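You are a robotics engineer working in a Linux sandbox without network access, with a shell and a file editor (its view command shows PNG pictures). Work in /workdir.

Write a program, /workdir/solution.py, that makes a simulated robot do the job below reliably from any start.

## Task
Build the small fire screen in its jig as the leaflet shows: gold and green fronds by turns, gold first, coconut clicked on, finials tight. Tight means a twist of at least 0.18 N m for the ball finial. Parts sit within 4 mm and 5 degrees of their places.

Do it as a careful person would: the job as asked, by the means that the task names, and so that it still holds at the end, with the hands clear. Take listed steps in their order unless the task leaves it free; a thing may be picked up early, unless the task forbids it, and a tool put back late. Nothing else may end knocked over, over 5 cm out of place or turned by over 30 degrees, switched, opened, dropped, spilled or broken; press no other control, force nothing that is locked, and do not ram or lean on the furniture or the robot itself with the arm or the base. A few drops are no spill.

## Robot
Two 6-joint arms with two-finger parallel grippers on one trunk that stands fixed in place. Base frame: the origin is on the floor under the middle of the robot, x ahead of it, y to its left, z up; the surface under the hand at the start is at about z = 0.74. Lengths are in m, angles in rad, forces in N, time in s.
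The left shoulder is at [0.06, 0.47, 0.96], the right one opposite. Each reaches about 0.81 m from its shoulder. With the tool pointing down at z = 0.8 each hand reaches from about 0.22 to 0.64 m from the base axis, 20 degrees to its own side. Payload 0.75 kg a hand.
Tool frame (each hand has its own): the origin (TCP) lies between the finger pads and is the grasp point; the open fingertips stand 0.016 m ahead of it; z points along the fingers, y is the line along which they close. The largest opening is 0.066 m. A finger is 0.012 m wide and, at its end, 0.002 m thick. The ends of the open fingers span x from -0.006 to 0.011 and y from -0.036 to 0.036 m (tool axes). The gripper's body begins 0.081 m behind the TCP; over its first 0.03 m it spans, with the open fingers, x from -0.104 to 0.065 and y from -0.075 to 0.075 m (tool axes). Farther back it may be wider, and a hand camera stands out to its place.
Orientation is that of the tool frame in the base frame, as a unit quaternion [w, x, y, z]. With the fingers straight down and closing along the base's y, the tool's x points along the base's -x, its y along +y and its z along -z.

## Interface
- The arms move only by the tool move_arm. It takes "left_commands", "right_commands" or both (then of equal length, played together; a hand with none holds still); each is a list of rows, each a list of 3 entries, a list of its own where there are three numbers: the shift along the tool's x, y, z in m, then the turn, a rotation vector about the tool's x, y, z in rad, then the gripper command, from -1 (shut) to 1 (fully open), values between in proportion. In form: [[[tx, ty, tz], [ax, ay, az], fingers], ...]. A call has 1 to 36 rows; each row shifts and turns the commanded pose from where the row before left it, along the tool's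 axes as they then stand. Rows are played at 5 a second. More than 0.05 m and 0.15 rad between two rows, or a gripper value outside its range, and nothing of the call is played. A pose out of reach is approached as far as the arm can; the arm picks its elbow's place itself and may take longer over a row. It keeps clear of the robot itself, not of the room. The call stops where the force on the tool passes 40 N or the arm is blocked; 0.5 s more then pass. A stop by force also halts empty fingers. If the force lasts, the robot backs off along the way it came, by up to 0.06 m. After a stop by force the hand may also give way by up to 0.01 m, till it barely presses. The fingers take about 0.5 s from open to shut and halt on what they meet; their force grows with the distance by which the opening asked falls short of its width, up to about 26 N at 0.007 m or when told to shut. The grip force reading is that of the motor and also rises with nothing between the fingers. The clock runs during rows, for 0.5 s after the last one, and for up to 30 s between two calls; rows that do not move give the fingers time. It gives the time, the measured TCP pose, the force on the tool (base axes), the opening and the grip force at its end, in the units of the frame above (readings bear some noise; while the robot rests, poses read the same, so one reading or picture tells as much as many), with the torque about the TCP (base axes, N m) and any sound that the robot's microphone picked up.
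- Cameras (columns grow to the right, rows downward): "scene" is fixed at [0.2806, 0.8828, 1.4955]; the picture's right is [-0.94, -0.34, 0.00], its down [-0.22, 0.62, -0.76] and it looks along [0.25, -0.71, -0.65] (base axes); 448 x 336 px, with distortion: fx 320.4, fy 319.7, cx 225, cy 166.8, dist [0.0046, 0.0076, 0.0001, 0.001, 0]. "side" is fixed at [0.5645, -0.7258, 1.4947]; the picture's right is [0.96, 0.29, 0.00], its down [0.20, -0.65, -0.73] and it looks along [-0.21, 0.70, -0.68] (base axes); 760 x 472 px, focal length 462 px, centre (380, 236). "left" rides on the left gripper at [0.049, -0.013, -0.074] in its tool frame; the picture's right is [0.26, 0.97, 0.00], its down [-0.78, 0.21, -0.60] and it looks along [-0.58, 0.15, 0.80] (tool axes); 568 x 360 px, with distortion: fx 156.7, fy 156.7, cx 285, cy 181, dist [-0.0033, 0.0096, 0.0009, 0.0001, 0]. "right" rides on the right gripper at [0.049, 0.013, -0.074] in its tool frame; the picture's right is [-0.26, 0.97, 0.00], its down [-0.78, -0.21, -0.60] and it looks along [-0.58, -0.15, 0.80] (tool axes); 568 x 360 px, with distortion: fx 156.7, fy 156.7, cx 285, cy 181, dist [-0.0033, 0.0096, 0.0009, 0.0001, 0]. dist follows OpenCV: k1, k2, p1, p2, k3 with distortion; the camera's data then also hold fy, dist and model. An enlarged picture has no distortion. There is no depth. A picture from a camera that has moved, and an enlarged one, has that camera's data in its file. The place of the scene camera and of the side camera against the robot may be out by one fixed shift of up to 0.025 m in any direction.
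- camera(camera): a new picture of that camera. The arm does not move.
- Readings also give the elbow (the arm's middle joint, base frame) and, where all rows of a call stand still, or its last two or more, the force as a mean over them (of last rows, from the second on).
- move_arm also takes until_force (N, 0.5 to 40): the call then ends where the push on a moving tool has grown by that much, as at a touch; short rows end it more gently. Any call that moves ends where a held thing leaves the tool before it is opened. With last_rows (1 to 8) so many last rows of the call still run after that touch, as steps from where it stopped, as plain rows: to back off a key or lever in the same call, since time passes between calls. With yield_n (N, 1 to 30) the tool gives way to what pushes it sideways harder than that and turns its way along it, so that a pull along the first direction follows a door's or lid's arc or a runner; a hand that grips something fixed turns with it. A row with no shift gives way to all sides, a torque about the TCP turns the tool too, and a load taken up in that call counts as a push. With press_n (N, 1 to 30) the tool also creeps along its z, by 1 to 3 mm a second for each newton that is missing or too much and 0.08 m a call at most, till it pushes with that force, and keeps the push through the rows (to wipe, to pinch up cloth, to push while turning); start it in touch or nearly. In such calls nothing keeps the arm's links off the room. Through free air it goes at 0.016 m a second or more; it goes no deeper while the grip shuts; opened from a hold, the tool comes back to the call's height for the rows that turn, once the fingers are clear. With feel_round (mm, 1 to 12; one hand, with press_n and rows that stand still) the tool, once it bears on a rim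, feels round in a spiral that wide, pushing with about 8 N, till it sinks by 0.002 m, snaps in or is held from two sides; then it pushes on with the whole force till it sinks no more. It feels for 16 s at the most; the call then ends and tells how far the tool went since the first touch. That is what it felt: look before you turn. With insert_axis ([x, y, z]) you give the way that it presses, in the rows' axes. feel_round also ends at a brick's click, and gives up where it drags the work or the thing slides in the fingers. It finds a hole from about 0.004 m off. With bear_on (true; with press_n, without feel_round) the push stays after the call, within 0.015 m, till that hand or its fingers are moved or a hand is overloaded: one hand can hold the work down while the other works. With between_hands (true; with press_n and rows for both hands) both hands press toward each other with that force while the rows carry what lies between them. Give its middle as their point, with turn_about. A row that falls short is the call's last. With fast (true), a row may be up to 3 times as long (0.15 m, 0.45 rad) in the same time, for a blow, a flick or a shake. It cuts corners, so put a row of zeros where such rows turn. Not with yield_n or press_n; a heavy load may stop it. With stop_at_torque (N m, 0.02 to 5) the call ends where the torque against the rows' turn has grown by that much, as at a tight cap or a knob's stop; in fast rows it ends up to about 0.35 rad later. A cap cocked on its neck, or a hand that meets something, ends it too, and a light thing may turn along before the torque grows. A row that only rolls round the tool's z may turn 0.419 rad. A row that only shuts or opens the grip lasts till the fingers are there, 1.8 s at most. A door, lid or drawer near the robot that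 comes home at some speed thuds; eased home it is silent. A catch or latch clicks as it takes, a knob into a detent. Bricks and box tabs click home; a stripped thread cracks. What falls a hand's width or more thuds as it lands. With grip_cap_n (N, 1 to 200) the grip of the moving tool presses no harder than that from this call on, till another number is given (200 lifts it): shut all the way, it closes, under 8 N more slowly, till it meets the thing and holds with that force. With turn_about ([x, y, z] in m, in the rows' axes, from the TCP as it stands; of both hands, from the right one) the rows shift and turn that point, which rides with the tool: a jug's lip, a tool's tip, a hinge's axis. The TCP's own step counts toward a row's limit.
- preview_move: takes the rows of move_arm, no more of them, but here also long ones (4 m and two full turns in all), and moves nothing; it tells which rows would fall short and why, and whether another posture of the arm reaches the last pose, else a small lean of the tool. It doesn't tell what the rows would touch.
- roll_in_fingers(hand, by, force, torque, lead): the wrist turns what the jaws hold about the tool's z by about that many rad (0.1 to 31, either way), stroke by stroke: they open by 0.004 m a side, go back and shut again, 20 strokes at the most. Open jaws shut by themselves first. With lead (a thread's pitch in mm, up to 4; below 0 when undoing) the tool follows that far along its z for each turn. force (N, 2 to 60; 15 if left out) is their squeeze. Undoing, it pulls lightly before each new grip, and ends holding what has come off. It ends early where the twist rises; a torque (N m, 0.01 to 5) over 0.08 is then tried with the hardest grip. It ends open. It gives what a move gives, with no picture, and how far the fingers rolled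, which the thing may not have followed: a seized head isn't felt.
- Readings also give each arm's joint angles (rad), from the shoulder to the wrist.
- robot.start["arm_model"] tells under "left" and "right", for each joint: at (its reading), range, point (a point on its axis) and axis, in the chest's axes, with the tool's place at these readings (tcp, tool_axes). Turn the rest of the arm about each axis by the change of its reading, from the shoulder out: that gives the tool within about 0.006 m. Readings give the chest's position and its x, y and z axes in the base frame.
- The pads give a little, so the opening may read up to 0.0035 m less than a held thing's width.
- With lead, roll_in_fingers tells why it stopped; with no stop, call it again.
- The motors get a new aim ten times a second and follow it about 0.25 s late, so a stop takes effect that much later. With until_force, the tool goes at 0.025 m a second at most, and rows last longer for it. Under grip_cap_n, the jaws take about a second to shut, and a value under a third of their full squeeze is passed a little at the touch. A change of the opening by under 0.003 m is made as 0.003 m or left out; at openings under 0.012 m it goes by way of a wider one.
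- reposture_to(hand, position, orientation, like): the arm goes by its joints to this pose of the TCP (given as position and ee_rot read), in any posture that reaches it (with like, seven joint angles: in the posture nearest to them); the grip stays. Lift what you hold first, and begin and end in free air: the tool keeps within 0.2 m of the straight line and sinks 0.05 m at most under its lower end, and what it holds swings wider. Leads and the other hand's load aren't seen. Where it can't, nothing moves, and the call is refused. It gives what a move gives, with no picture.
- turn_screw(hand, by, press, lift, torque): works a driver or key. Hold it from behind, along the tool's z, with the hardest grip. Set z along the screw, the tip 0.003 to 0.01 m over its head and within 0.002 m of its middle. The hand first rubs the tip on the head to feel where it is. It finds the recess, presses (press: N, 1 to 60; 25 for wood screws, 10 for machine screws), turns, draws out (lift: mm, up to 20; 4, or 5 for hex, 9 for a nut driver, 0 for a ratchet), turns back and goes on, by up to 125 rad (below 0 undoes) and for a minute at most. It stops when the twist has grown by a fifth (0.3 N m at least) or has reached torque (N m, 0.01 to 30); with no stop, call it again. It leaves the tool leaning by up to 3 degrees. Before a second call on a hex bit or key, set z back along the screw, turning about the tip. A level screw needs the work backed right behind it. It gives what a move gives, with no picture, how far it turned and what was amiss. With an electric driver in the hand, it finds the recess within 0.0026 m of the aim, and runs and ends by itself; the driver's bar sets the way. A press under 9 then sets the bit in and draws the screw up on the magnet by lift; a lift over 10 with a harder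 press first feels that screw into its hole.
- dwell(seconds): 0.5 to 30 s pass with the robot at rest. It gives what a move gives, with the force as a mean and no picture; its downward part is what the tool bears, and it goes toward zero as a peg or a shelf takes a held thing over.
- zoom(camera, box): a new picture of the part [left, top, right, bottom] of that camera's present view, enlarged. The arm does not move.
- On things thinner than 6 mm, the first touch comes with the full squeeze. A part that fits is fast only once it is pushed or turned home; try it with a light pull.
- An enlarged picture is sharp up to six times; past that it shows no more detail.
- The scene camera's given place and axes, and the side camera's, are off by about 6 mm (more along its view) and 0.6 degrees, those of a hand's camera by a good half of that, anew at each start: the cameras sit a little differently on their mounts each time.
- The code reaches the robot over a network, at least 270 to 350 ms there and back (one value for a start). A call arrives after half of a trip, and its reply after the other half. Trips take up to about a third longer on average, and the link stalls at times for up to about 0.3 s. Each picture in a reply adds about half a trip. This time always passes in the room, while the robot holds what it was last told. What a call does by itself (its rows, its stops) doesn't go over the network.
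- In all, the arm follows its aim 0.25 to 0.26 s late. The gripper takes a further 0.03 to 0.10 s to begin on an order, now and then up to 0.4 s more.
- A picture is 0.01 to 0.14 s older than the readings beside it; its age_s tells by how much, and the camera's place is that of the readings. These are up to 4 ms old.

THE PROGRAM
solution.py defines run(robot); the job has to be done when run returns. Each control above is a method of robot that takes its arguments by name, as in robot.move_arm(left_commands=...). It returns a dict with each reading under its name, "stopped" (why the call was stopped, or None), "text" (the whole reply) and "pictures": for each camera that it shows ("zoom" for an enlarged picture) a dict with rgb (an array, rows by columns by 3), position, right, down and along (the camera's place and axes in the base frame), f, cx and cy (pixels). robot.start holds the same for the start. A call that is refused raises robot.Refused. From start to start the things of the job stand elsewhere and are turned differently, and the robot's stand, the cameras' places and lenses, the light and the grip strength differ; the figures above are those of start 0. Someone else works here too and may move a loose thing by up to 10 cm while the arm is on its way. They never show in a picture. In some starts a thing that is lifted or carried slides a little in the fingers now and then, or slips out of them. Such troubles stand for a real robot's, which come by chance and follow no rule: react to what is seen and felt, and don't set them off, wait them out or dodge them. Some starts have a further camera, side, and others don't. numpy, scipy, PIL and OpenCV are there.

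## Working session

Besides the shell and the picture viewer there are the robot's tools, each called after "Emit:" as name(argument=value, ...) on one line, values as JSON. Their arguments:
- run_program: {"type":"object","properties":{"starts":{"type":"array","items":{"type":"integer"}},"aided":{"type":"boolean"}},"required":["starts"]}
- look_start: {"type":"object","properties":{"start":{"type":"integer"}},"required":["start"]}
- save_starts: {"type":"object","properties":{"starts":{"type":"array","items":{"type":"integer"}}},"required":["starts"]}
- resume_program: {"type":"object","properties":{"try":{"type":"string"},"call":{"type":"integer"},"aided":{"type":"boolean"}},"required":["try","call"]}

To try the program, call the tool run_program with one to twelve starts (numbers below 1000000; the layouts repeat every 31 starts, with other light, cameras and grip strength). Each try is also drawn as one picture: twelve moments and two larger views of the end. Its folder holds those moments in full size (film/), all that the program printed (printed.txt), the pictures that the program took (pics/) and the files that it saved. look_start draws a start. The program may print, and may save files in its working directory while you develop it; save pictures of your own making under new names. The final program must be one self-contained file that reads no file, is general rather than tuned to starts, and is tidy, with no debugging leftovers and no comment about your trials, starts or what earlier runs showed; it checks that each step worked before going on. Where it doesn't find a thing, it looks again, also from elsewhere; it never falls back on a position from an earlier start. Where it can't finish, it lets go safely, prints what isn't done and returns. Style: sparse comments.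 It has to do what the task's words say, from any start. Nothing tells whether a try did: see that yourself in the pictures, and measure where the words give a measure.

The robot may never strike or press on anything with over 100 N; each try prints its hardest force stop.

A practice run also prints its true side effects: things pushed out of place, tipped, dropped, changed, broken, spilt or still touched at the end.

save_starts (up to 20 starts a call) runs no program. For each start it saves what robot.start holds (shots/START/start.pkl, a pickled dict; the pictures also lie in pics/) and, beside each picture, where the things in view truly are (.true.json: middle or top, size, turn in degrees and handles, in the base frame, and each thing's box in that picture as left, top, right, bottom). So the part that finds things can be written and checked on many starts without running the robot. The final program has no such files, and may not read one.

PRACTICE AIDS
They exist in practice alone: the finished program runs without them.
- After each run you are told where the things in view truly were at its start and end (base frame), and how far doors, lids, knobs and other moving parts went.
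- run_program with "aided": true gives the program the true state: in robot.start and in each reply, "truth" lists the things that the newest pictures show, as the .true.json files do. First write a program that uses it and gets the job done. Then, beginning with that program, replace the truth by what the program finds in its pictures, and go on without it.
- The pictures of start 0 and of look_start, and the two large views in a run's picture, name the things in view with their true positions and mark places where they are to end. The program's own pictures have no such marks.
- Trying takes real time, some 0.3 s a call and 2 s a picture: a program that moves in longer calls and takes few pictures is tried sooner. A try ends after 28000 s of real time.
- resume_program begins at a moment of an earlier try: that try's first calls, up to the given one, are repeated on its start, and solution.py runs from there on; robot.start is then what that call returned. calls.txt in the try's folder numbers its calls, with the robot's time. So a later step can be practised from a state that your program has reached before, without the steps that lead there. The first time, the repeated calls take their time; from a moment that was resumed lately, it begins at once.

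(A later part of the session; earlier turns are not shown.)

```bash
cd /workdir; wc -l src/*.py; cat src/a_geom.py src/b_models.py
```

```text
   295 src/a_geom.py
   152 src/b_models.py
   201 src/c_view.py
   145 src/d_fit.py
   166 src/e_arm.py
   280 src/f_scene.py
   336 src/g_plan.py
   126 src/h_kit.py
   113 src/i_motion.py
   135 src/j_sight.py
   137 src/k_job.py
  2086 total
"""Builds the small fire screen in its jig with two arms, guided by shape models fitted to the pictures."""
import itertools
from functools import cached_property

import cv2
import numpy as np
from scipy.interpolate import CubicSpline
from scipy.sparse.csgraph import dijkstra
from scipy.spatial import ConvexHull
from scipy.spatial.distance import cdist
from scipy.spatial.transform import Rotation

TABLE_Z = 0.74
MM = 0.001
DEG = np.pi / 180
EX, EY, EZ = np.eye(3)
OTHER, TABLE, WOOD, DARK, STEEL, WHITE, COPPER, BRASS, BRONZE, GOLD, GREEN, ROBOT, MESH = range(13)


# ---------------------------------------------------------------- geometry

def norm(v):
    return np.sqrt(np.sum(np.square(v), axis=-1))


def unit(v):
    return np.asarray(v, float) / (norm(v)[..., None] + 1e-12)


def cross(a, b):
    a, b = np.asarray(a), np.asarray(b)
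    return a[..., [1, 2, 0]] * b[..., [2, 0, 1]] - a[..., [2, 0, 1]] * b[..., [1, 2, 0]]


def wrap(a):
    return (a + np.pi) % (2 * np.pi) - np.pi


def rot(w):
    return cv2.Rodrigues(np.array(w, float))[0]


def rotvec(R):
    return Rotation.from_matrix(R[..., :3, :3]).as_rotvec()


def axis_rot(axis, a):
    a = np.asarray(a, float)
    i, j = (axis + 1) % 3, (axis + 2) % 3
    R = np.zeros(a.shape + (3, 3))
    R[..., axis, axis] = 1
    R[..., i, i] = R[..., j, j] = np.cos(a)
    R[..., j, i] = np.sin(a)
    R[..., i, j] = -R[..., j, i]
    return R


def rx(a):
    return axis_rot(0, a)


def ry(a):
    return axis_rot(1, a)


def rz(a):
    return axis_rot(2, a)


def pose(R=np.eye(3), p=(0, 0, 0)):
    R, p = np.asarray(R), np.asarray(p)
    M = np.zeros(np.broadcast_shapes(R.shape[:-2], p.shape[:-1]) + (4, 4))
    M[..., :3, :3], M[..., :3, 3], M[..., 3, 3] = R, p, 1
    return M


def shift(x=0.0, y=0.0, z=0.0):
    return pose(p=(x, y, z))


def inv(M):
    Rt = np.swapaxes(M[..., :3, :3], -1, -2)
    return pose(Rt, -(Rt @ M[..., :3, 3:])[..., 0])


def apply(M, X):
    X = np.asarray(X)
    if M.ndim == 2:
        return X @ M[:3, :3].T + M[:3, 3]
    return X @ np.swapaxes(M[..., :3, :3], -1, -2) + M[..., None, :3, 3]


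def square_up(R):
    u, _, vt = np.linalg.svd(R)
    return u @ vt


def turn_about(w, point):
    R = rot(w)
    return pose(R, point - R @ point)


def yaw_of(M):
    return np.arctan2(M[1, 0] - M[0, 1], M[0, 0] + M[1, 1])


def tilt_of(M):
    return np.arccos(np.clip(M[2, 2], -1, 1))


def blend(A, B, t):
    return pose(rot(t * rotvec(B[:3, :3] @ A[:3, :3].T)) @ A[:3, :3], (1 - t) * A[:3, 3] + t * B[:3, 3])


# ---------------------------------------------------------------- shapes (given in mm)

class Loft:
    """A solid spanned by rings of equally many corners; convex between neighbouring rings."""

    def __init__(self, rings, material, weight=1.0):
        self.rings, self.material, self.weight = np.array(rings, float), material, weight

    def at(self, x=0, y=0, z=0, R=np.eye(3)):
        return Loft(self.rings @ R.T + [x, y, z], self.material, self.weight)

    def normals(self):
        r = self.rings
        nxt, mid = np.roll(r, -1, 1), r.mean(1, keepdims=True)
        side = unit(cross(nxt[1:] - r[:-1], r[1:] - nxt[:-1]))
        cap = unit(cross(r - mid, nxt - mid).sum(1))
        sense = np.sign(np.sum(cap[1:] * np.diff(mid[:, 0], axis=0)))
        return side * sense, cap * sense

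    def edges(self):
        r, (side, cap) = self.rings, self.normals()
        faces = np.concatenate([0 * side[:1] - cap[0], side, 0 * side[:1] + cap[-1]])
        along = np.stack([r[:-1], r[1:], np.roll(side, 1, 1), side], 2).reshape(-1, 4, 3)
        around = np.stack([r, np.roll(r, -1, 1), faces[:-1], faces[1:]], 2).reshape(-1, 4, 3)
        return np.concatenate([along, around])

    def facets(self):
        r = self.rings
        r = np.concatenate([0 * r[:1] + r[0].mean(0), r, 0 * r[:1] + r[-1].mean(0)]) * MM
        nxt = np.roll(r, -1, 1)
        return np.stack([r[:-1], nxt[:-1], r[1:], nxt[:-1], nxt[1:], r[1:]], 2).reshape(-1, 3, 3)

    def cells(self):
        side, cap = self.normals()
        for i in range(len(side)):
            corners = self.rings[i:i + 2].reshape(-1, 3) * MM
            if np.ptp(corners @ cap[i]) > 0.05 * MM:
                n = np.concatenate([side[i], [-cap[i], cap[i + 1]]])
                yield np.column_stack([n, (corners @ n.T).max(0)]), corners, self.material


SIDES = 18


def ring(r, centre, n=SIDES):
    a = np.arange(n) * 2 * np.pi / n
    return 1.007 * r * np.column_stack([np.cos(a), np.sin(a), 0 * a]) + centre


def lathe(material, *profile, n=SIDES, weight=1.0):
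    return Loft([ring(r, (0, 0, z), n) for r, z in profile], material, weight)


def rod(material, r, z0, z1, **options):
    return lathe(material, (r, z0), (r, z1), **options)


def spline(stations, count):
    return CubicSpline(np.linspace(0, 1, len(stations)), stations)(np.linspace(0, 1, count))


def bends(path):
    heading = np.gradient(path, axis=0)
    return rx(np.arctan2(-heading[:, 1], heading[:, 2]))


def tube(material, path, turns, radii, n=SIDES):
    return Loft([ring(r, 0, n) @ R.T + p for p, R, r in zip(path, turns, radii)], material)


def square(material, *profile):
    return Loft([[(h, h, z), (-h, h, z), (-h, -h, z), (h, -h, z)] for h, z in profile], material)


def prism(material, axis, ends, outline, weight=1.0):
    return Loft([np.insert(np.array(outline, float), axis, e, axis=1) for e in ends], material, weight)


def box(material, x0, x1, y0, y1, z0, z1, weight=1.0):
    return prism(material, 2, (z0, z1), [(x0, y0), (x1, y0), (x1, y1), (x0, y1)], weight)


def slab(material, hx, hy, z0, z1, weight=1.0):
    return box(material, -hx, hx, -hy, hy, z0, z1, weight)


def mirrored(axis, *lofts):
    return [*lofts] + [s.at(R=np.diag(1 - 2 * np.eye(3)[axis])) for s in lofts]


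class Shape:
    """Edges for fitting to pictures and convex cells for sight lines and clearances, in m."""

    def __init__(self, lofts):
        self.lofts = lofts
        edges = [s.edges() for s in lofts]
        counts = [len(e) for e in edges]
        e = np.concatenate(edges)
        self.a, self.b, self.n1, self.n2 = e[:, 0] * MM, e[:, 1] * MM, e[:, 2], e[:, 3]
        self.material = np.repeat([s.material for s in lofts], counts)
        self.weight = np.repeat([s.weight for s in lofts], counts)
        self.sharp = np.sum(self.n1 * self.n2, 1) < np.cos(50 * DEG)
        self.d1, self.d2 = np.sum(self.n1 * self.a, 1), np.sum(self.n2 * self.a, 1)
        planes, corners, materials = zip(*[c for s in lofts for c in s.cells()])
        self.planes = np.array([p[np.arange(SIDES + 2) % len(p)] for p in planes])
        self.low, self.high = np.array([c.min(0) for c in corners]), np.array([c.max(0) for c in corners])
        self.centre = (self.low + self.high) / 2
        self.radius = np.array([norm(c - m).max() for c, m in zip(corners, self.centre)])
        self.cell_material = np.array(materials)
        self.corners = np.concatenate(corners)
        self.middle = (self.low.min(0) + self.high.max(0)) / 2
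        self.half = (self.high.max(0) - self.low.min(0)) / 2
        self.reach = norm(self.corners - self.middle).max()

    def surface(self, count):
        """Points spread over the surface, and their materials."""
        facets = [s.facets() for s in self.lofts]
        f, rng = np.concatenate(facets), np.random.default_rng(0)
        area = np.cumsum(norm(cross(f[:, 1] - f[:, 0], f[:, 2] - f[:, 0])))
        i = np.searchsorted(area, (np.arange(count) + 0.5) / count * area[-1])
        materials = np.repeat([s.material for s in self.lofts], [len(k) for k in facets])
        return np.sum(f[i] * rng.dirichlet(np.ones(3), count)[..., None], 1), materials[i]

    def outline(self, eye):
        """Edges that show from this point, and for each whether it borders on the background."""
        f1, f2 = self.n1 @ eye > self.d1, self.n2 @ eye > self.d2
        index = np.flatnonzero(((f1 != f2) | (f1 & self.sharp)) & (self.weight > 0))
        return index, (f1 != f2)[index]

    def cast(self, eye, rays, grow=0.0):
        """Distance along unit rays to the first hit, and the material there."""
        depth, material = np.full(len(rays), np.inf), np.zeros(len(rays), int)
        with np.errstate(divide='ignore', invalid='ignore'):
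            t0, t1 = ((self.middle + s * (self.half + grow + 1e-4) - eye) / rays for s in (-1, 1))
            near = np.flatnonzero(np.maximum(np.minimum(t0, t1).max(1), 0) < np.maximum(t0, t1).min(1))
            to = self.centre - eye
            i, c = np.nonzero((rays[near] @ to.T) ** 2 > np.sum(to * to, 1) - (self.radius + 2 * abs(grow)) ** 2)
            if len(i) == 0:
                return depth, material
            i = near[i]
            rate = (self.planes[c, :, :3] @ rays[i, :, None])[..., 0]
            t = (self.planes[..., 3] + grow - self.planes[..., :3] @ eye)[c] / rate
        enter = np.where(rate < 0, t, -np.inf).max(1)
        hit = np.flatnonzero((enter < np.where(rate >= 0, t, np.inf).min(1)) & (enter > 0))
        hit = hit[np.argsort(-enter[hit])]
        depth[i[hit]], material[i[hit]] = enter[hit], self.cell_material[c[hit]]
        return depth, material

    def distance(self, X, limit):
        """Roughly the signed distance of points from the solid, capped at limit."""
        limit = np.broadcast_to(limit, len(X))
        out = np.array(limit, float)
        near = np.flatnonzero((np.abs(X - self.middle) - self.half).max(1) < limit)
        Y = X[near]
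        d2 = np.sum(Y * Y, 1)[:, None] - 2 * Y @ self.centre.T + np.sum(self.centre ** 2, 1)
        i, c = np.nonzero(d2 < (self.radius + limit[near, None]) ** 2)
        boxed = norm(np.maximum(np.maximum(self.low[c] - Y[i], Y[i] - self.high[c]), 0))
        keep = boxed < limit[near[i]]
        i, c, boxed = i[keep], c[keep], boxed[keep]
        d = ((self.planes[c, :, :3] @ Y[i, :, None])[..., 0] - self.planes[c, :, 3]).max(1)
        np.minimum.at(out, near[i], np.where(boxed > 0, np.maximum(d, boxed), d))
        return out


class Cover:
    """A few balls that cover a shape and stand out by at most excess(centre), each with the surface points in it."""

    def __init__(self, shape, excess):
        X, rng = shape.surface(1200)[0], np.random.default_rng(0)
        neighbours = np.argsort(cdist(X, X), 1)
        centres = np.concatenate([X[::3], (X + X[neighbours[np.arange(len(X)), rng.integers(150, size=len(X))]]) / 2])
        self.grain = 0.6 * norm(X - X[neighbours[:, 1]]).mean()
        X = np.concatenate([X, np.linspace(shape.a[shape.sharp], shape.b[shape.sharp], 7).reshape(-1, 3)])
        radii = excess(centres) - shape.distance(centres, 0.01)
        covers, chosen, members = cdist(centres, X) < radii[:, None], [], []
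        while covers.any():
            chosen.append(covers.sum(1).argmax())
            inside = covers[chosen[-1]]
            members.append(np.resize(rng.permutation(X[inside]), (40, 3)))
            X, covers = X[~inside], covers[:, ~inside]
        self.centres, self.radii, self.members = centres[chosen], radii[chosen], np.array(members)
def jig_shape():
    side = prism(STEEL, 0, (50.0, 76.1), [(4.0, 10), (11.3, 10), (10.8, 28.7), (9.1, 30.6), (4.4, 24.7)])
    end = prism(STEEL, 1, np.array([-1, 1]) * 11.2, [(76, 10), (85.1, 10), (85.1, 28.8), (81.0, 28.6), (75.5, 15.7)])
    bolt = rod(STEEL, 5.4, 10, 13.8, weight=1 / 2).at(74.1, 120.0)
    corner = [s.at(y=160) for s in mirrored(1, side) + [end]] + [bolt]
    return [slab(DARK, 89.8, 189.8, 0, 9.1), slab(WHITE, 10.9, 49.7, 9, 10.2).at(-74.0),
            *mirrored(0, *mirrored(1, *corner))]


def rail_rack_shape():
    posts = [rod(WOOD, 10.9, 18, 35, weight=1 / 2), rod(WOOD, 5.3, 35, 67.4, weight=1 / 2)]
    return [slab(WOOD, 62.6, 179.2, 0, 18), rod(WOOD, 9.0, 18, 34, weight=1 / 2).at(3, -88),
            *mirrored(0, *mirrored(1, *[s.at(45, 160) for s in posts]))]


def frond_posts():
    return [s.at(x) for x, top in FROND_POSTS
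            for s in (rod(WOOD, 9.0, 18, top), square(WOOD, (7 / 2, top), (7 / 2, top + 12.7)))]


def gold_rack_shape():
    return [box(WOOD, -192.5, 126.7, -19.2, 119.1, 0, 18), slab(WOOD, 11.4, 11.3, 18, 39.9).at(-168.1, 30.1),
            *frond_posts()]


def green_rack_shape():
    return [box(WOOD, -122.5, 126.6, -119.1, 19.3, 0, 18), *frond_posts()]


def foot_rack_shape():
    cleats = mirrored(1, slab(WOOD, 12.6, 3.3, 18, 31.7, weight=1 / 2).at(63.0, 8.2))
    cleats = mirrored(1, *[s.at(y=27.5) for s in mirrored(0, *cleats)])
    return [box(WOOD, -249.6, 54.5, -51.9, 51.8, 0, 18), *[s.at(-160.0) for s in cleats],
            *[rod(WOOD, 5, 18, 38, weight=0).at(x, y) for x, y in UPRIGHT_PEGS]]


def panel_rack_shape():
    cheeks = mirrored(1, box(WOOD, 70.5, 109.8, 3.4, 15.3, 18, 54.6, weight=1 / 2))
    return [slab(WOOD, 154.7, 44.3, 0, 18), *mirrored(0, *cheeks)]


def easel_shape():
    sheet = box(WHITE, 0, 2, -210, 210, 0, 297, weight=0.4).at(z=3, R=ry(30.5 * DEG))
    apron = [box(TABLE, -30, 0, -212, 212, -1, 0, 0), *mirrored(1, box(TABLE, -30, 150, 212, 290, -1, 0, 0))]
    return [sheet, *apron]


def room_shape():
    table, stand = box(TABLE, 150, 1500, -1500, 1500, 500, 740), box(ROBOT, -500, 200, -800, 800, 500, 840)
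    return [table, stand, box(OTHER, 940, 1500, -1500, 1500, 500, 2000), box(ROBOT, -500, 110, -90, 90, 500, 2000)]


def rail_body():
    h = 24.2
    eye = lathe(COPPER, (7.5, 0), (12.5, 0), (12.5, h), (7.5, h)).at(y=160)
    return [*mirrored(1, eye), rod(COPPER, 10.9, -152, 152).at(z=h / 2, R=rx(90 * DEG))]


def channel(root, flare, lip):
    side = 5.7
    outline = [(3, root), (side, root), (side, lip), (5.6, lip), (3, flare)]
    return mirrored(0, prism(BRASS, 1, (-140, 140), outline))


def socketed_rail_shape():
    top = 28.8
    socket = [rod(COPPER, 12.4, -1.6, top), square(COPPER, (27 / 4, top), (27 / 4, top + 1 / 50)), box(COPPER, 10, 34, -5.9, 5.6, 6.9, 16.9)]
    return [*rail_body(), *channel(21, 37.9, 43.1), *[s.at(-42.1, -88.0) for s in socket]]


def plain_rail_shape():
    return [*rail_body(), *channel(3, -6, -11)]


def foot_shape():
    def arc(half, rise, t):
        angle = 2 * np.arctan(rise / half)
        r = half / np.sin(angle)
        return r * np.sin(t * angle), rise - r + r * np.cos(t * angle)
    h, r, rings = 3.8, 6.4, []
    for t in np.linspace(-1, 1, 13):
        (x0, z0), (x1, z1) = arc(64.0, 24.4, t), arc(75.4, 33.5, t)
        rings.append([(x0, -h, z0), (x0, h, z0), (x1, h, z1 + 5.2), (x1, -h, z1 + 5.3)])
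    return [Loft(rings, BRONZE), rod(BRONZE, 11.9, 33.7, 42.7), lathe(BRASS, (r, 43), (r, 91.0), (4.9, 94))]


def trunk_shape():
    lean, top, tenon, spindle = 29.9, 97.8, 5.1, 3.6
    s = spline([(0, 0, 0, 11.3), (0, 1.3, 20, 11.1), (0, 7.6, 40, 10.6), (0, 16.6, 60, 10.2), (0, 27.2, 80, 9.7), (0, lean, top, 10.4)], 9)
    turns = bends(s[:, :3])
    turns[[0, -1]] = np.eye(3)
    head = [square(BRASS, (spindle, 99), (spindle, 162.2)), lathe(BRASS, (4.0, 162), (1.6, 170.0), (1.0, 170.4))]
    return [tube(COPPER, s[:, :3], turns, s[:, 3]), square(BRASS, (3.9, -26.5), (tenon, -24.5), (tenon, 1)), *[p.at(y=lean) for p in head]]


def frond_shape(kind, side):
    s = spline(FROND_RIBS[kind], 9)
    path, turns = s[:, :3], bends(s[:, :3])
    blade = [np.array([(0, w, 0), (-1 / 2, 0, 0), (0, -w, 0), (1 / 2, 0, 0)]) @ R.T + p for p, R, w in zip(path, turns, s[:, 3])]
    colour, stalk = GOLD if side > 0 else GREEN, np.array([(0, 8, 4), path[0]])
    r = 10.4
    lofts = [rod(colour, r, 0, 8), square(colour, (15 / 4, 8), (15 / 4, 8 + 1 / 50)), tube(colour, stalk, bends(stalk), [2.4] * 2, 8),
             Loft(blade, colour, 2 / 5), tube(OTHER, path, turns, [1] * 8, 8)]
    return [s.at(R=np.diag([1, side, 1])) for s in lofts]


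def upright_shape():
    r, thread = 6.7, 4.2
    return [rod(COPPER, 10.8, 0, 201.4), lathe(BRASS, (r, 203), (r, 220.7), (3.9, 226.7)),
            lathe(BRASS, (thread, 224), (thread, 234), (3, 235))]


def finial_shape():
    r, z = 13.3, 27.6
    ball = [(r * np.sin(a), z - r * np.cos(a)) for a in np.arange(30, 180, 16) * DEG]
    return [rod(BRASS, 10.1, 0, 13.0), lathe(BRASS, (9.0, 10), (7.0, 17), weight=0), lathe(BRASS, *ball)]


def coconut_shape():
    return [rod(BRONZE, 9.3, 0, 7.1),
            lathe(BRONZE, (9.1, 7), (10.7, 11), (11.0, 15), (10.5, 19), (7.5, 23), (5.1, 26.0))]


def panel_shape():
    w, h, t, bar = 146, 202, 2.4, 7.2
    return [slab(BRASS, w, t, 0, bar), slab(BRASS, w, t, h - bar, h), slab(MESH, w - 2, 1, 2, h - 2, weight=0),
            *mirrored(0, box(BRASS, w - bar, w, -t, t, 0, h))]


FROND_POSTS = [(102.0, 107.7), (34.0, 72.6), (-34.0, 37.5), (-102.0, 37.5)]
FROND_RIBS = [
    [(-3.5, 19.1, 0.9, 8.5), (-7.7, 34.9, -10.5, 15.9), (-10.9, 46.8, -32.3, 13.2), (-11.7, 52.1, -53.8, 8.5), (-12.7, 50.7, -78.2, 2.0)],
    [(4.0, 21.1, 3.8, 5.2), (6.6, 33.8, 5.6, 14.0), (8.8, 63.7, -1.3, 14.4), (8.8, 90.1, -19.5, 9.1), (7.6, 107.2, -42.6, 1.9)],
    [(-3.5, 20.1, 5.3, 7.5), (-7.4, 41.6, 16.1, 14.4), (-10.7, 64.4, 25.9, 12.3), (-12.1, 88.5, 26.8, 8.7), (-12.0, 112.6, 14.1, 1.8)],
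    [(4.0, 20.0, 9.3, 6.2), (8.5, 33.9, 30.5, 13.5), (9.5, 46.2, 52.7, 11.0), (9.3, 57.8, 66.4, 7.1), (8.4, 74.6, 76.6, 1.8)]]
UPRIGHT_PEGS = [(-25, 27.5), (25, -27.5)]


def finger_shape():
    def level(z, x0, x1, y0, y1):
        inner = (15.5 - z) * 92 / 1000
        return [(x0, inner, z), (x1, inner, z), (x1, y1, z), (x0, y0, z)]
    knuckle = level(-36, -18.9, 19.4, 23.5, 22.6)
    return [Loft([level(15.3, -1.4, 8.7, 1.1, 1.0), knuckle], ROBOT),
            Loft([knuckle, level(-43, -24, 26, 27, 27), level(-51, -29, 29, 28, 28), level(-60, -28, 24, 28, 28)], ROBOT, 0),
            box(ROBOT, -22, 20, 5, 29, -75, -58, 0)]


def palm_shape():
    return [box(ROBOT, -21, 21, -76, 76, -104, -73, 0), box(ROBOT, -40, 31, -26, 26, -135, -85, 0),
            box(ROBOT, -112, -62, -25, 25, -140, -95, 0), box(ROBOT, -62, -40, -13, 13, -135, -112, 0),
            box(ROBOT, 30, 66, -26, 26, -96, -71, 0), rod(ROBOT, 38, -225, -135, n=8, weight=0)]
```

```bash
cd /workdir; cat src/f_scene.py src/h_kit.py
```

```text
# ---------------------------------------------------------------- the scene

WORKSPACE = np.array([(0.15, -0.85), (0.9, 0.9)])
TAKEN = MESH + 1


def colour_votes():
    """How much a pixel's label speaks for a material; the second half is for pixels that a known thing accounts for."""
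    votes = 2 * np.eye(TAKEN) - 1
    votes[:, OTHER], votes[OTHER], votes[MESH] = -0.3, 0, -0.1
    for a, b, vote in [(COPPER, BRONZE, 0.9), (BRASS, GOLD, 0.6), (BRASS, WOOD, -0.6), (DARK, ROBOT, 0.5),
                       (DARK, STEEL, 0.5), (STEEL, ROBOT, 0.5), (MESH, BRASS, 1), (WHITE, DARK, 0), (WHITE, STEEL, 0.7)]:
        votes[a, b] = votes[b, a] = vote
    return np.hstack([votes, np.minimum(votes, -0.1)]).astype(np.float32)


VOTES = colour_votes()
SHOWN_AS = (((VOTES[:, :TAKEN] > 0) | (np.arange(TAKEN) == WHITE)[:, None]) @ 2 ** np.arange(TAKEN)).astype(np.uint16)


class Body(Frame):
    """A thing in the room; fixtures stand flat on the table and face the robot."""

    def __init__(self, belief, name, shape):
        super().__init__(belief, None, belief.add(np.eye(4), 0), shape=shape)
        self.name, self.found, self.wobble = name, False, doubt((0, 0, 0.02), (0.1, 0.1, 0))
        self.dots = shape.surface(60)[0]

    @property
    def known(self):
        return self.found and getattr(self.parent, 'known', True)

    @property
    def middle(self):
        return apply(self.pose, self.shape.middle)

    def resting_poses(self, rng, count):
        return pose(rz(rng.uniform(-0.7, 0.7, count)), TABLE_Z * EZ)

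    def looseness(self):
        """Deviations of a first guess at the pose, in degrees and mm along the base axes."""
        return np.array([0, 0, 2.5]), np.array([6, 6, 0])


class Part(Body):
    """A loose thing, with the places where it may be held."""

    def __init__(self, belief, name, shape, weight=0, holds=(), stands=False):
        super().__init__(belief, name, shape)
        self.stands, self.sunk = stands, 0.0
        X = shape.middle + shape.half * np.random.default_rng(0).uniform(-1, 1, (8000, 3))
        self.weight, self.holds, self.balance = weight, holds, X[shape.distance(X, MM) < 0.3 * MM].mean(0)

    @cached_property
    def cover(self):
        return Cover(self.shape, lambda X: 9 * MM if self.shape.half[2] > 0.1 < self.shape.half[0] else 3 * MM)

    @cached_property
    def grasps(self):
        """Tool poses in the part's frame: all ways of coming at each hold."""
        tables, pitches = [], pose(ry(np.arange(0, 360, 12 if len(self.holds[0][2]) > 10 else 6) * DEG))
        for frame, width, azimuths, depths, cost in self.holds:
            for depth in depths:
                G = (frame @ pose(rz(np.array(azimuths) * DEG)))[:, None] @ pitches @ shift(-3 * MM, 0, -depth * MM)
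                G = G.reshape(-1, 4, 4)
                same = np.ones(len(G))
                tables.append(Rows(pose=G, width=same * width * MM, point=np.outer(same, frame[:3, 3]),
                                   cost=same * (cost + 0.04 * abs(depth - depths[0]))))
        return Rows.join(tables)

    def resting_poses(self, rng, count):
        faces = ConvexHull(self.shape.corners - self.balance).equations
        down = faces[:, :3]
        down = down[(-faces[:, 3:] * down @ down.T + faces[:, 3]).max(1) < 0.1 * MM]
        down = down[rng.integers(len(down), size=count)]
        R = rz(rng.uniform(-np.pi, np.pi, count)) @ ry(np.arctan2(norm(down[:, :2]), -down[:, 2]))
        R = R @ rz(-np.arctan2(down[:, 1], down[:, 0]))
        height = TABLE_Z + rng.choice([0, 0, 9, 18], count) * MM - (R[:, 2] @ self.shape.corners.T).min(1)
        return pose(R, height[:, None] * EZ)

    def rests_well(self, M):
        return M[:, 2, 2] > 0.99 if self.stands else np.abs(M[:, 2, 2]) < 0.7

    def looseness(self):
        return np.array([4, 4, 5]), np.array([3, 3, 3])


class Clues:
    """The colour labels of a view, marked where known things hide or account for them."""

    def __init__(self, view, solids):
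        self.view, self.C, self.stride = view, view.frame.pose, 3
        grid = np.moveaxis(np.indices(view.labels[::3, ::3].shape)[::-1], 0, -1) * 3 + 1.0
        self.rays = view.rays(grid) @ self.C[:3, :3].T
        self.depth, self.labels = np.full(grid.shape[:2], np.inf), view.labels.copy()
        self.add(solids)

    def add(self, solids):
        depth, material, _ = (v.reshape(self.depth.shape) for v in first_hits(solids, self.C[:3, 3], self.rays.reshape(-1, 3)))
        self.depth = np.minimum(self.depth, depth)
        alike = SHOWN_AS[material]
        for axis in (0, 1):
            alike = alike.repeat(3, axis)
            alike = alike | np.roll(alike, 2, axis) | np.roll(alike, -2, axis)
        rows, columns = self.labels.shape
        taken = (alike[:rows, :columns] >> self.view.labels) & 1 > 0
        self.labels[taken] = self.view.labels[taken] + TAKEN

    def votes(self, X, materials, table):
        local = apply(inv(self.C).astype(np.float32), X)
        uv = self.view.project(local)
        u, v = np.clip(uv + 0.5, 0, self.view.size - 1).astype(int).T
        shown = self.view.inside(uv) & (norm(local) < self.depth[v // 3, u // 3] + 8 * MM)
        return table[materials, self.labels[v, u]] * shown

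    def sightings(self, material, heights, rng):
        """Points at these heights that random free pixels of this colour may show."""
        v, u = np.nonzero((VOTES[material] > 0.55)[self.labels])
        if len(u) == 0:
            return np.zeros((len(heights), 3))
        i = rng.integers(len(u), size=len(heights))
        rays = self.view.rays(np.stack([u[i], v[i]], -1)) @ self.C[:3, :3].T
        return self.C[:3, 3] + rays * (heights[:, None] - self.C[2, 3]) / np.minimum(rays[:, 2:], -1e-3)


def in_workspace(X):
    return ((X[..., :2] > WORKSPACE[0]) & (X[..., :2] < WORKSPACE[1])).all(-1)


def as_solids(frames):
    return [(f.shape, f.pose, -0.15 * MM if isinstance(f, Body) else 1.2 * MM) for f in frames]


def table_pixels(view):
    C, uv = view.frame.pose, np.indices(view.size // 5).reshape(2, -1).T * 5
    rays = view.rays(uv) @ C[:3, :3].T
    X = C[:3, 3] + rays * (TABLE_Z - C[2, 3]) / np.minimum(rays[:, 2:], -1e-3)
    free = np.isinf(first_hits(as_solids(view.robot), C[:3, 3], rays)[0])
    u, v = uv[free & (np.abs(X[:, :2] - (0.5, 0)) < (0.2, 0.55)).all(1)].T
    return view.rgb[v, u]


class Scene:
    def __init__(self):
        self.belief, self.bodies, self.rng = Belief(), [], np.random.default_rng(0)
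        self.ground = Frame(self.belief, None, offset=np.eye(4))

    def known(self):
        return [b for b in self.bodies if b.known]

    def family(self, body):
        return [body] + [k for b in self.bodies if b.parent is body and b.found for k in self.family(b)]

    def edges(self, view, bodies, most=150):
        """For each body in view, its visible edge points and its twist against the camera per error."""
        solids = [(b.shape, b.pose, -0.15 * MM) for b in bodies]
        solids += as_solids([f for f in self.known() + view.robot if f not in bodies])
        p, camera = visible_points(view, view.frame.pose, solids, range(len(bodies)), 4, most), view.frame.rates()
        return [(b, p[p.solid == k], b.rates() - camera) for k, b in enumerate(bodies) if np.sum(p.solid == k) > 2]

    def fit(self, views, bodies, tries=24, shrink=1.0):
        """Aligns the bodies' edges with the pictures; tells the share of each outline that was found, and its length."""
        belief, start, modes = self.belief, self.belief.values, None
        widest, matches = np.inf, {b: (0.0, 0.0) for b in bodies}
        while widest > 6:
            seen = [(view, *e) for view in views for e in self.edges(view, bodies)]
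            if not seen:
                belief.values = start
                return matches
            if modes is None:
                modes = belief.modes(np.concatenate([rates for *_, rates in seen]))
                z = np.zeros(modes.shape[1])
            widest = 0
            for view, _, p, rates in seen:
                p.J = p.rate @ (rates @ modes)
                reach = 2.5 * shrink * np.percentile(norm(p.J), 80)
                p.offset, p.score, p.noise = edge_candidates(view, p, np.hypot(reach, 3 + 2 * np.median(p.noise)))
                widest = max(widest, reach)
            p = Rows.join([p for _, _, p, _ in seen])
            data = p.J, p.offset + (p.J @ z)[:, None], p.score, p.weight, p.noise
            if shrink == 1:
                z = search(*data, self.rng, tries)
            z, H, like = climb(*data, z[None], [min(0.04, 0.25 * shrink) * k * norm(p.J) for k in (2, 1, 0.5, 0)])
            belief.nudge(start, modes @ z)
            shrink /= 4
        belief.P += modes @ (np.linalg.inv(H) - np.eye(len(z))) @ modes.T
        for k, body in enumerate(bodies):
            rim = (p.solid == k) & p.rim
            if rim.any():
                matches[body] = np.average(like[rim] > 0.1, weights=p.span[rim]), p.span[rim].sum()
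        self.last = seen, like  #dev
        return matches

    def guesses(self, body, clues, count=3):
        """The poses of a body, with what rides on it, that best agree with the colours seen."""
        rng, home = self.rng, inv(body.pose)
        samples = [(k, *k.shape.surface(80 if k is body else 80 // len(self.family(body)))) for k in self.family(body)]
        points = np.concatenate([apply(home @ k.pose, X) for k, X, _ in samples])
        materials = np.concatenate([m for *_, m in samples])
        table = np.where(VOTES[materials].max(0) > 0.8, np.maximum(VOTES, 0), VOTES)

        def merit(M):
            X, m = apply(M, points).reshape(-1, 3).astype(np.float32), np.tile(materials, len(M))
            return sum(c.votes(X, m, table) for c in clues).reshape(len(M), -1).mean(1) - 9 * ~in_workspace(M[:, :3, 3])

        M = body.resting_poses(rng, 3000).repeat(8, 0)
        pick, source = rng.integers(len(points), size=len(M)), rng.integers(len(clues), size=len(M))
        X = (M[:, :3, :3] @ points[pick, :, None])[..., 0] + M[:, :3, 3]
        spots = X.copy()
        for k, material in itertools.product(range(len(clues)), set(materials)):
            i = (source == k) & (materials[pick] == material)
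            spots[i] = clues[k].sightings(material, X[i, 2], rng)
        M[:, :2, 3] += (spots - X)[:, :2]
        chance = np.maximum(sum(c.votes(spots, materials[pick], table) for c in clues) * in_workspace(spots), 0.01) ** 3
        M = M[rng.choice(len(M), 1500, replace=False, p=chance / chance.sum())]
        score, (turn, move) = merit(M), body.looseness()
        for keep, step in zip(np.geomspace(60, 8, 14).astype(int), np.geomspace(2, 0.25, 14)):
            best = np.argsort(-score)[:keep]
            M, score, n = M[best], score[best], 240 // keep
            middle = apply(M, body.shape.middle[None])
            R = Rotation.from_rotvec(rng.normal(size=(keep * n, 3)) * turn * DEG * step).as_matrix().reshape(keep, n, 3, 3)
            trial = pose(R, middle + rng.normal(size=(keep, n, 3)) * move * MM * step) @ pose(p=-middle) @ M[:, None]
            s = merit(trial.reshape(-1, 4, 4)).reshape(keep, n)
            better = s.max(1) > score
            M[better], score[better] = trial[np.arange(keep), s.argmax(1)][better], s.max(1)[better]
            X = apply(M, points[::8])
            twins = norm(X[:, None] - X).mean(-1) < 0.15 * body.shape.reach
            score[(twins & (score > score[:, None])).any(1)] = -np.inf
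        self.scores = [(round(float(score[i]), 1), (M[i, :3, 3] * 1e3).astype(int).tolist()) for i in np.argsort(-score)[:count]]  #dev
        return [(M[i], score[i]) for i in np.argsort(-score)[:count] if score[i] > max(0, 0.6 * score.max())]

    def try_pose(self, body, M, views):
        """Fits a body from a guess; returns how well it matches and the belief that would follow."""
        state, (turn, move) = self.belief.state(), body.looseness()
        covariance = doubt(turn, move, pose(M[:3, :3].T, body.shape.middle))
        body.put(self.ground, M, covariance)
        share, length = overall(self.fit(views, self.family(body), 40))
        if not self.known():
            self.belief.retract(body.slot, M, covariance)
        outcome = self.belief.state()
        self.belief.restore(state)
        return share, length, outcome

    def find(self, body, clues, least, shortest, hunches=()):
        poses = [M for M, _ in self.guesses(body, clues, 2)] + list(hunches)
        trials = [self.try_pose(body, M, [c.view for c in clues]) for M in poses]
        share, length, outcome = max(trials, key=lambda t: (t[0] - 0.4) * t[1], default=(0, 0, None))
        note('find', body.name, [np.round(t[:2], 2) for t in trials], self.scores)  #dev
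        body.found = share > least and length > shortest
        if body.found:
            self.belief.restore(outcome)
            for c in clues:
                c.add(as_solids(self.family(body)))

    def register(self, views, landmarks):
        """Calibrates arms and cameras on the landmarks, view by view; returns the views that agree."""
        agreed = []
        for view in views + views:
            if view in agreed:
                continue
            if self.known():
                state = self.belief.state()
                share, length = overall(self.fit([view], self.known(), 60))
                note('register', view.camera, round(share, 2), round(length))  #dev
                if share < 0.55 or length < 250:
                    self.belief.restore(state)
                    continue
            agreed = agreed + [view] if self.known() else [view]
            for body in landmarks:
                if not body.found:
                    self.find(body, self.clues(agreed), 0.65, 500)
        return agreed

    def clues(self, views):
        return [Clues(view, as_solids(self.known() + view.robot)) for view in views]


def overall(matches):
    share, length = np.array(list(matches.values())).T
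    return share @ length / (length.sum() + 1e-9), length.sum()
# ---------------------------------------------------------------- the kit

AROUND = range(0, 360, 20)
FROND_KINDS = 'drooping', 'arching', 'rising', 'upright'
SPINDLE_Y, TRUNK_TOP, SPINDLE_TOP, HUB = 29.9, 100.0, 170.4, 8.0


def at(x=0.0, y=0.0, z=0.0, R=np.eye(3)):
    return pose(R, np.array([x, y, z]) * MM)


def about(*azimuths):
    return [a + half for a in azimuths for half in (0, 180)]


def foot_holds():
    return [(at(z=70), 12.8, AROUND, (2, 10), 0), (at(z=83), 12.8, AROUND, (2, 10), 0.4), (at(z=38), 23.8, AROUND, (8,), 0.5),
            *[(at(x, 0, 26), 7.6, (0, 180), (9,), 1) for x in (-30, 30)]]


def rail_holds():
    return [(at(0, y, 12.1, rx(90 * DEG)), 21.8, about(*range(50, 131, 10)), (2, 7), abs(y) / 100) for y in range(-90, 91, 15)]


def trunk_holds():
    stations = [(1.3, 20, 11, 22.2), (7.6, 40, 21, 21.2), (16.6, 60, 28, 20.4), (27.2, 80, 23, 19.4)]
    return [(at(0, y, z, rx(-lean * DEG)), width, AROUND, (6, 10), 0) for y, z, lean, width in stations]


def frond_holds(kind, side):
    rib = spline(FROND_RIBS[kind], 9)[:, :3] * (1, side, 1)
    holds = [(at(z=HUB / 2), 20.8, about(60, 75, 90, 105, 120), (10,), 0)]
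    for k in range(1, 6):
        along = unit(rib[k + 1] - rib[k - 1])
        across = unit(cross(EX, along))
        holds.append((at(*rib[k], np.column_stack([across, cross(along, across), along])), 2, (0, 180), (6,), 2 + 0.6 * k))
    return holds


def upright_holds():
    return [(at(z=z), 21.6, range(0, 360, 30), (2,), abs(z - 110) / 200) for z in (50, 90, 130, 180)]


def panel_holds():
    return [(at(x, 0, 198.4), 4.8, (0, 180), (0, 7), abs(x) / 100) for x in range(-140, 141, 20)]


class Seat:
    """A place in the screen: what goes there, on which hosts, and how far it slides down to get there."""

    def __init__(self, name, hosts, offset, symmetry, depth):
        self.name, self.hosts, self.offset, self.depth, self.part = name, hosts, offset, depth * MM, None
        self.spins = pose(rz(np.arange(symmetry) * 2 * np.pi / symmetry))

    def pose(self, height=0.0):
        ends = [host.part.pose @ self.offset @ shift(z=height) for host in self.hosts]
        if len(ends) == 1:
            return ends[0]
        left, right = (M[:3, 3] for M in ends)
        y = unit(left - right)
        x = unit(cross(y, EZ))
        return pose(np.column_stack([x, y, cross(x, y)]), (left + right) / 2)

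    def way(self):
        return upward(self.depth + 10 * MM)


class PanelSeat(Seat):
    def way(self):
        """The panel swings in between the uprights from the side away from the tree."""
        M, lift = self.pose(), upward(self.depth + 10 * MM)
        swings = [turn_about(M[:3, 0] * -k * 6 * DEG, apply(M, 0.4 * EZ)) for k in (0.5, 1)]
        return np.array([*lift, *[lift[-1] @ swing for swing in swings]])


def stock(scene):
    """Adds fixtures and parts to the scene, the racked ones in their places on the racks."""
    def fixture(name, lofts):
        scene.bodies.append(Body(scene.belief, name, Shape(lofts)))
        return scene.bodies[-1]

    def part(name, lofts, weight, holds, rack=None, place=None, sunk=0, stands=False):
        new = Part(scene.belief, name, Shape(lofts), weight, holds, stands)
        if rack:
            new.put(rack, place, doubt(0.4, 0.3))
            new.found, new.sunk = True, sunk * MM
        scene.bodies.append(new)

    rack = fixture('rail rack', rail_rack_shape())
    scene.jig = fixture('jig', jig_shape())
    part('socketed rail', socketed_rail_shape(), 4.0, rail_holds(), rack, at(45, 0, 35), 33)
    part('plain rail', plain_rail_shape(), 3.2, rail_holds(), rack, at(-45, 0, 35), 33)
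    for colour, side, lofts in (('green', -1, green_rack_shape()), ('gold', 1, gold_rack_shape())):
        rack = fixture(colour + ' rack', lofts)
        for kind, (x, z) in enumerate(FROND_POSTS):
            place = at(x, 0, z + 0.4, rx(-side * 2.5 * DEG))
            part(f'{FROND_KINDS[kind]} {colour} frond', frond_shape(kind, side), 0.2, frond_holds(kind, side), rack, place, 13)
    rack = fixture('foot rack', foot_rack_shape())
    for x, y in UPRIGHT_PEGS:
        part('upright', upright_shape(), 2.0, upright_holds(), rack, at(x, y, 18), 22)
    part('panel', panel_shape(), 2.0, panel_holds(), fixture('panel rack', panel_rack_shape()), at(z=18), 37)
    fixture('easel', easel_shape())
    part('trunk', trunk_shape(), 1.4, trunk_holds())
    for _ in range(2):
        part('foot', foot_shape(), 2.4, foot_holds())
    for _ in range(2):
        part('finial', finial_shape(), 0.4, [(at(z=27.6), 26.6, AROUND, (4,), 0)], stands=True)
    part('coconut', coconut_shape(), 0.2, [(at(z=15), 22, AROUND, (6,), 0)], stands=True)


def leaflet(jig):
    """The seats in the order of assembly."""
    base = Seat('jig', [], None, 1, 0)
    base.part = jig
    feet = [Seat('foot', [base], at(0, y, 8.6), 2, 22) for y in (160, -160)]
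    rail = Seat('socketed rail', feet, at(z=44.2), 1, 50)
    trunk = Seat('trunk', [rail], at(-42.1, -88, 28.8), 1, 27)
    names = [f'{kind} {colour} frond' for kind in FROND_KINDS for colour in ('gold', 'green')] + ['coconut']
    heights = TRUNK_TOP + HUB * np.arange(9)
    tree = [Seat(name, [trunk], at(0, SPINDLE_Y, z), 18 if name == 'coconut' else 1, SPINDLE_TOP - z)
            for name, z in zip(names, heights)]
    uprights = [Seat('upright', [foot], at(z=68.4), 18, 26) for foot in feet]
    panel = PanelSeat('panel', [rail], at(z=24, R=rz(90 * DEG)), 2, 20)
    top = Seat('plain rail', uprights, at(z=201.4), 2, 34)
    finials = [Seat('finial', [upright], at(z=225.6), 18, 10) for upright in uprights]
    return [*feet, rail, trunk, *tree, *uprights, panel, top, *finials]
```

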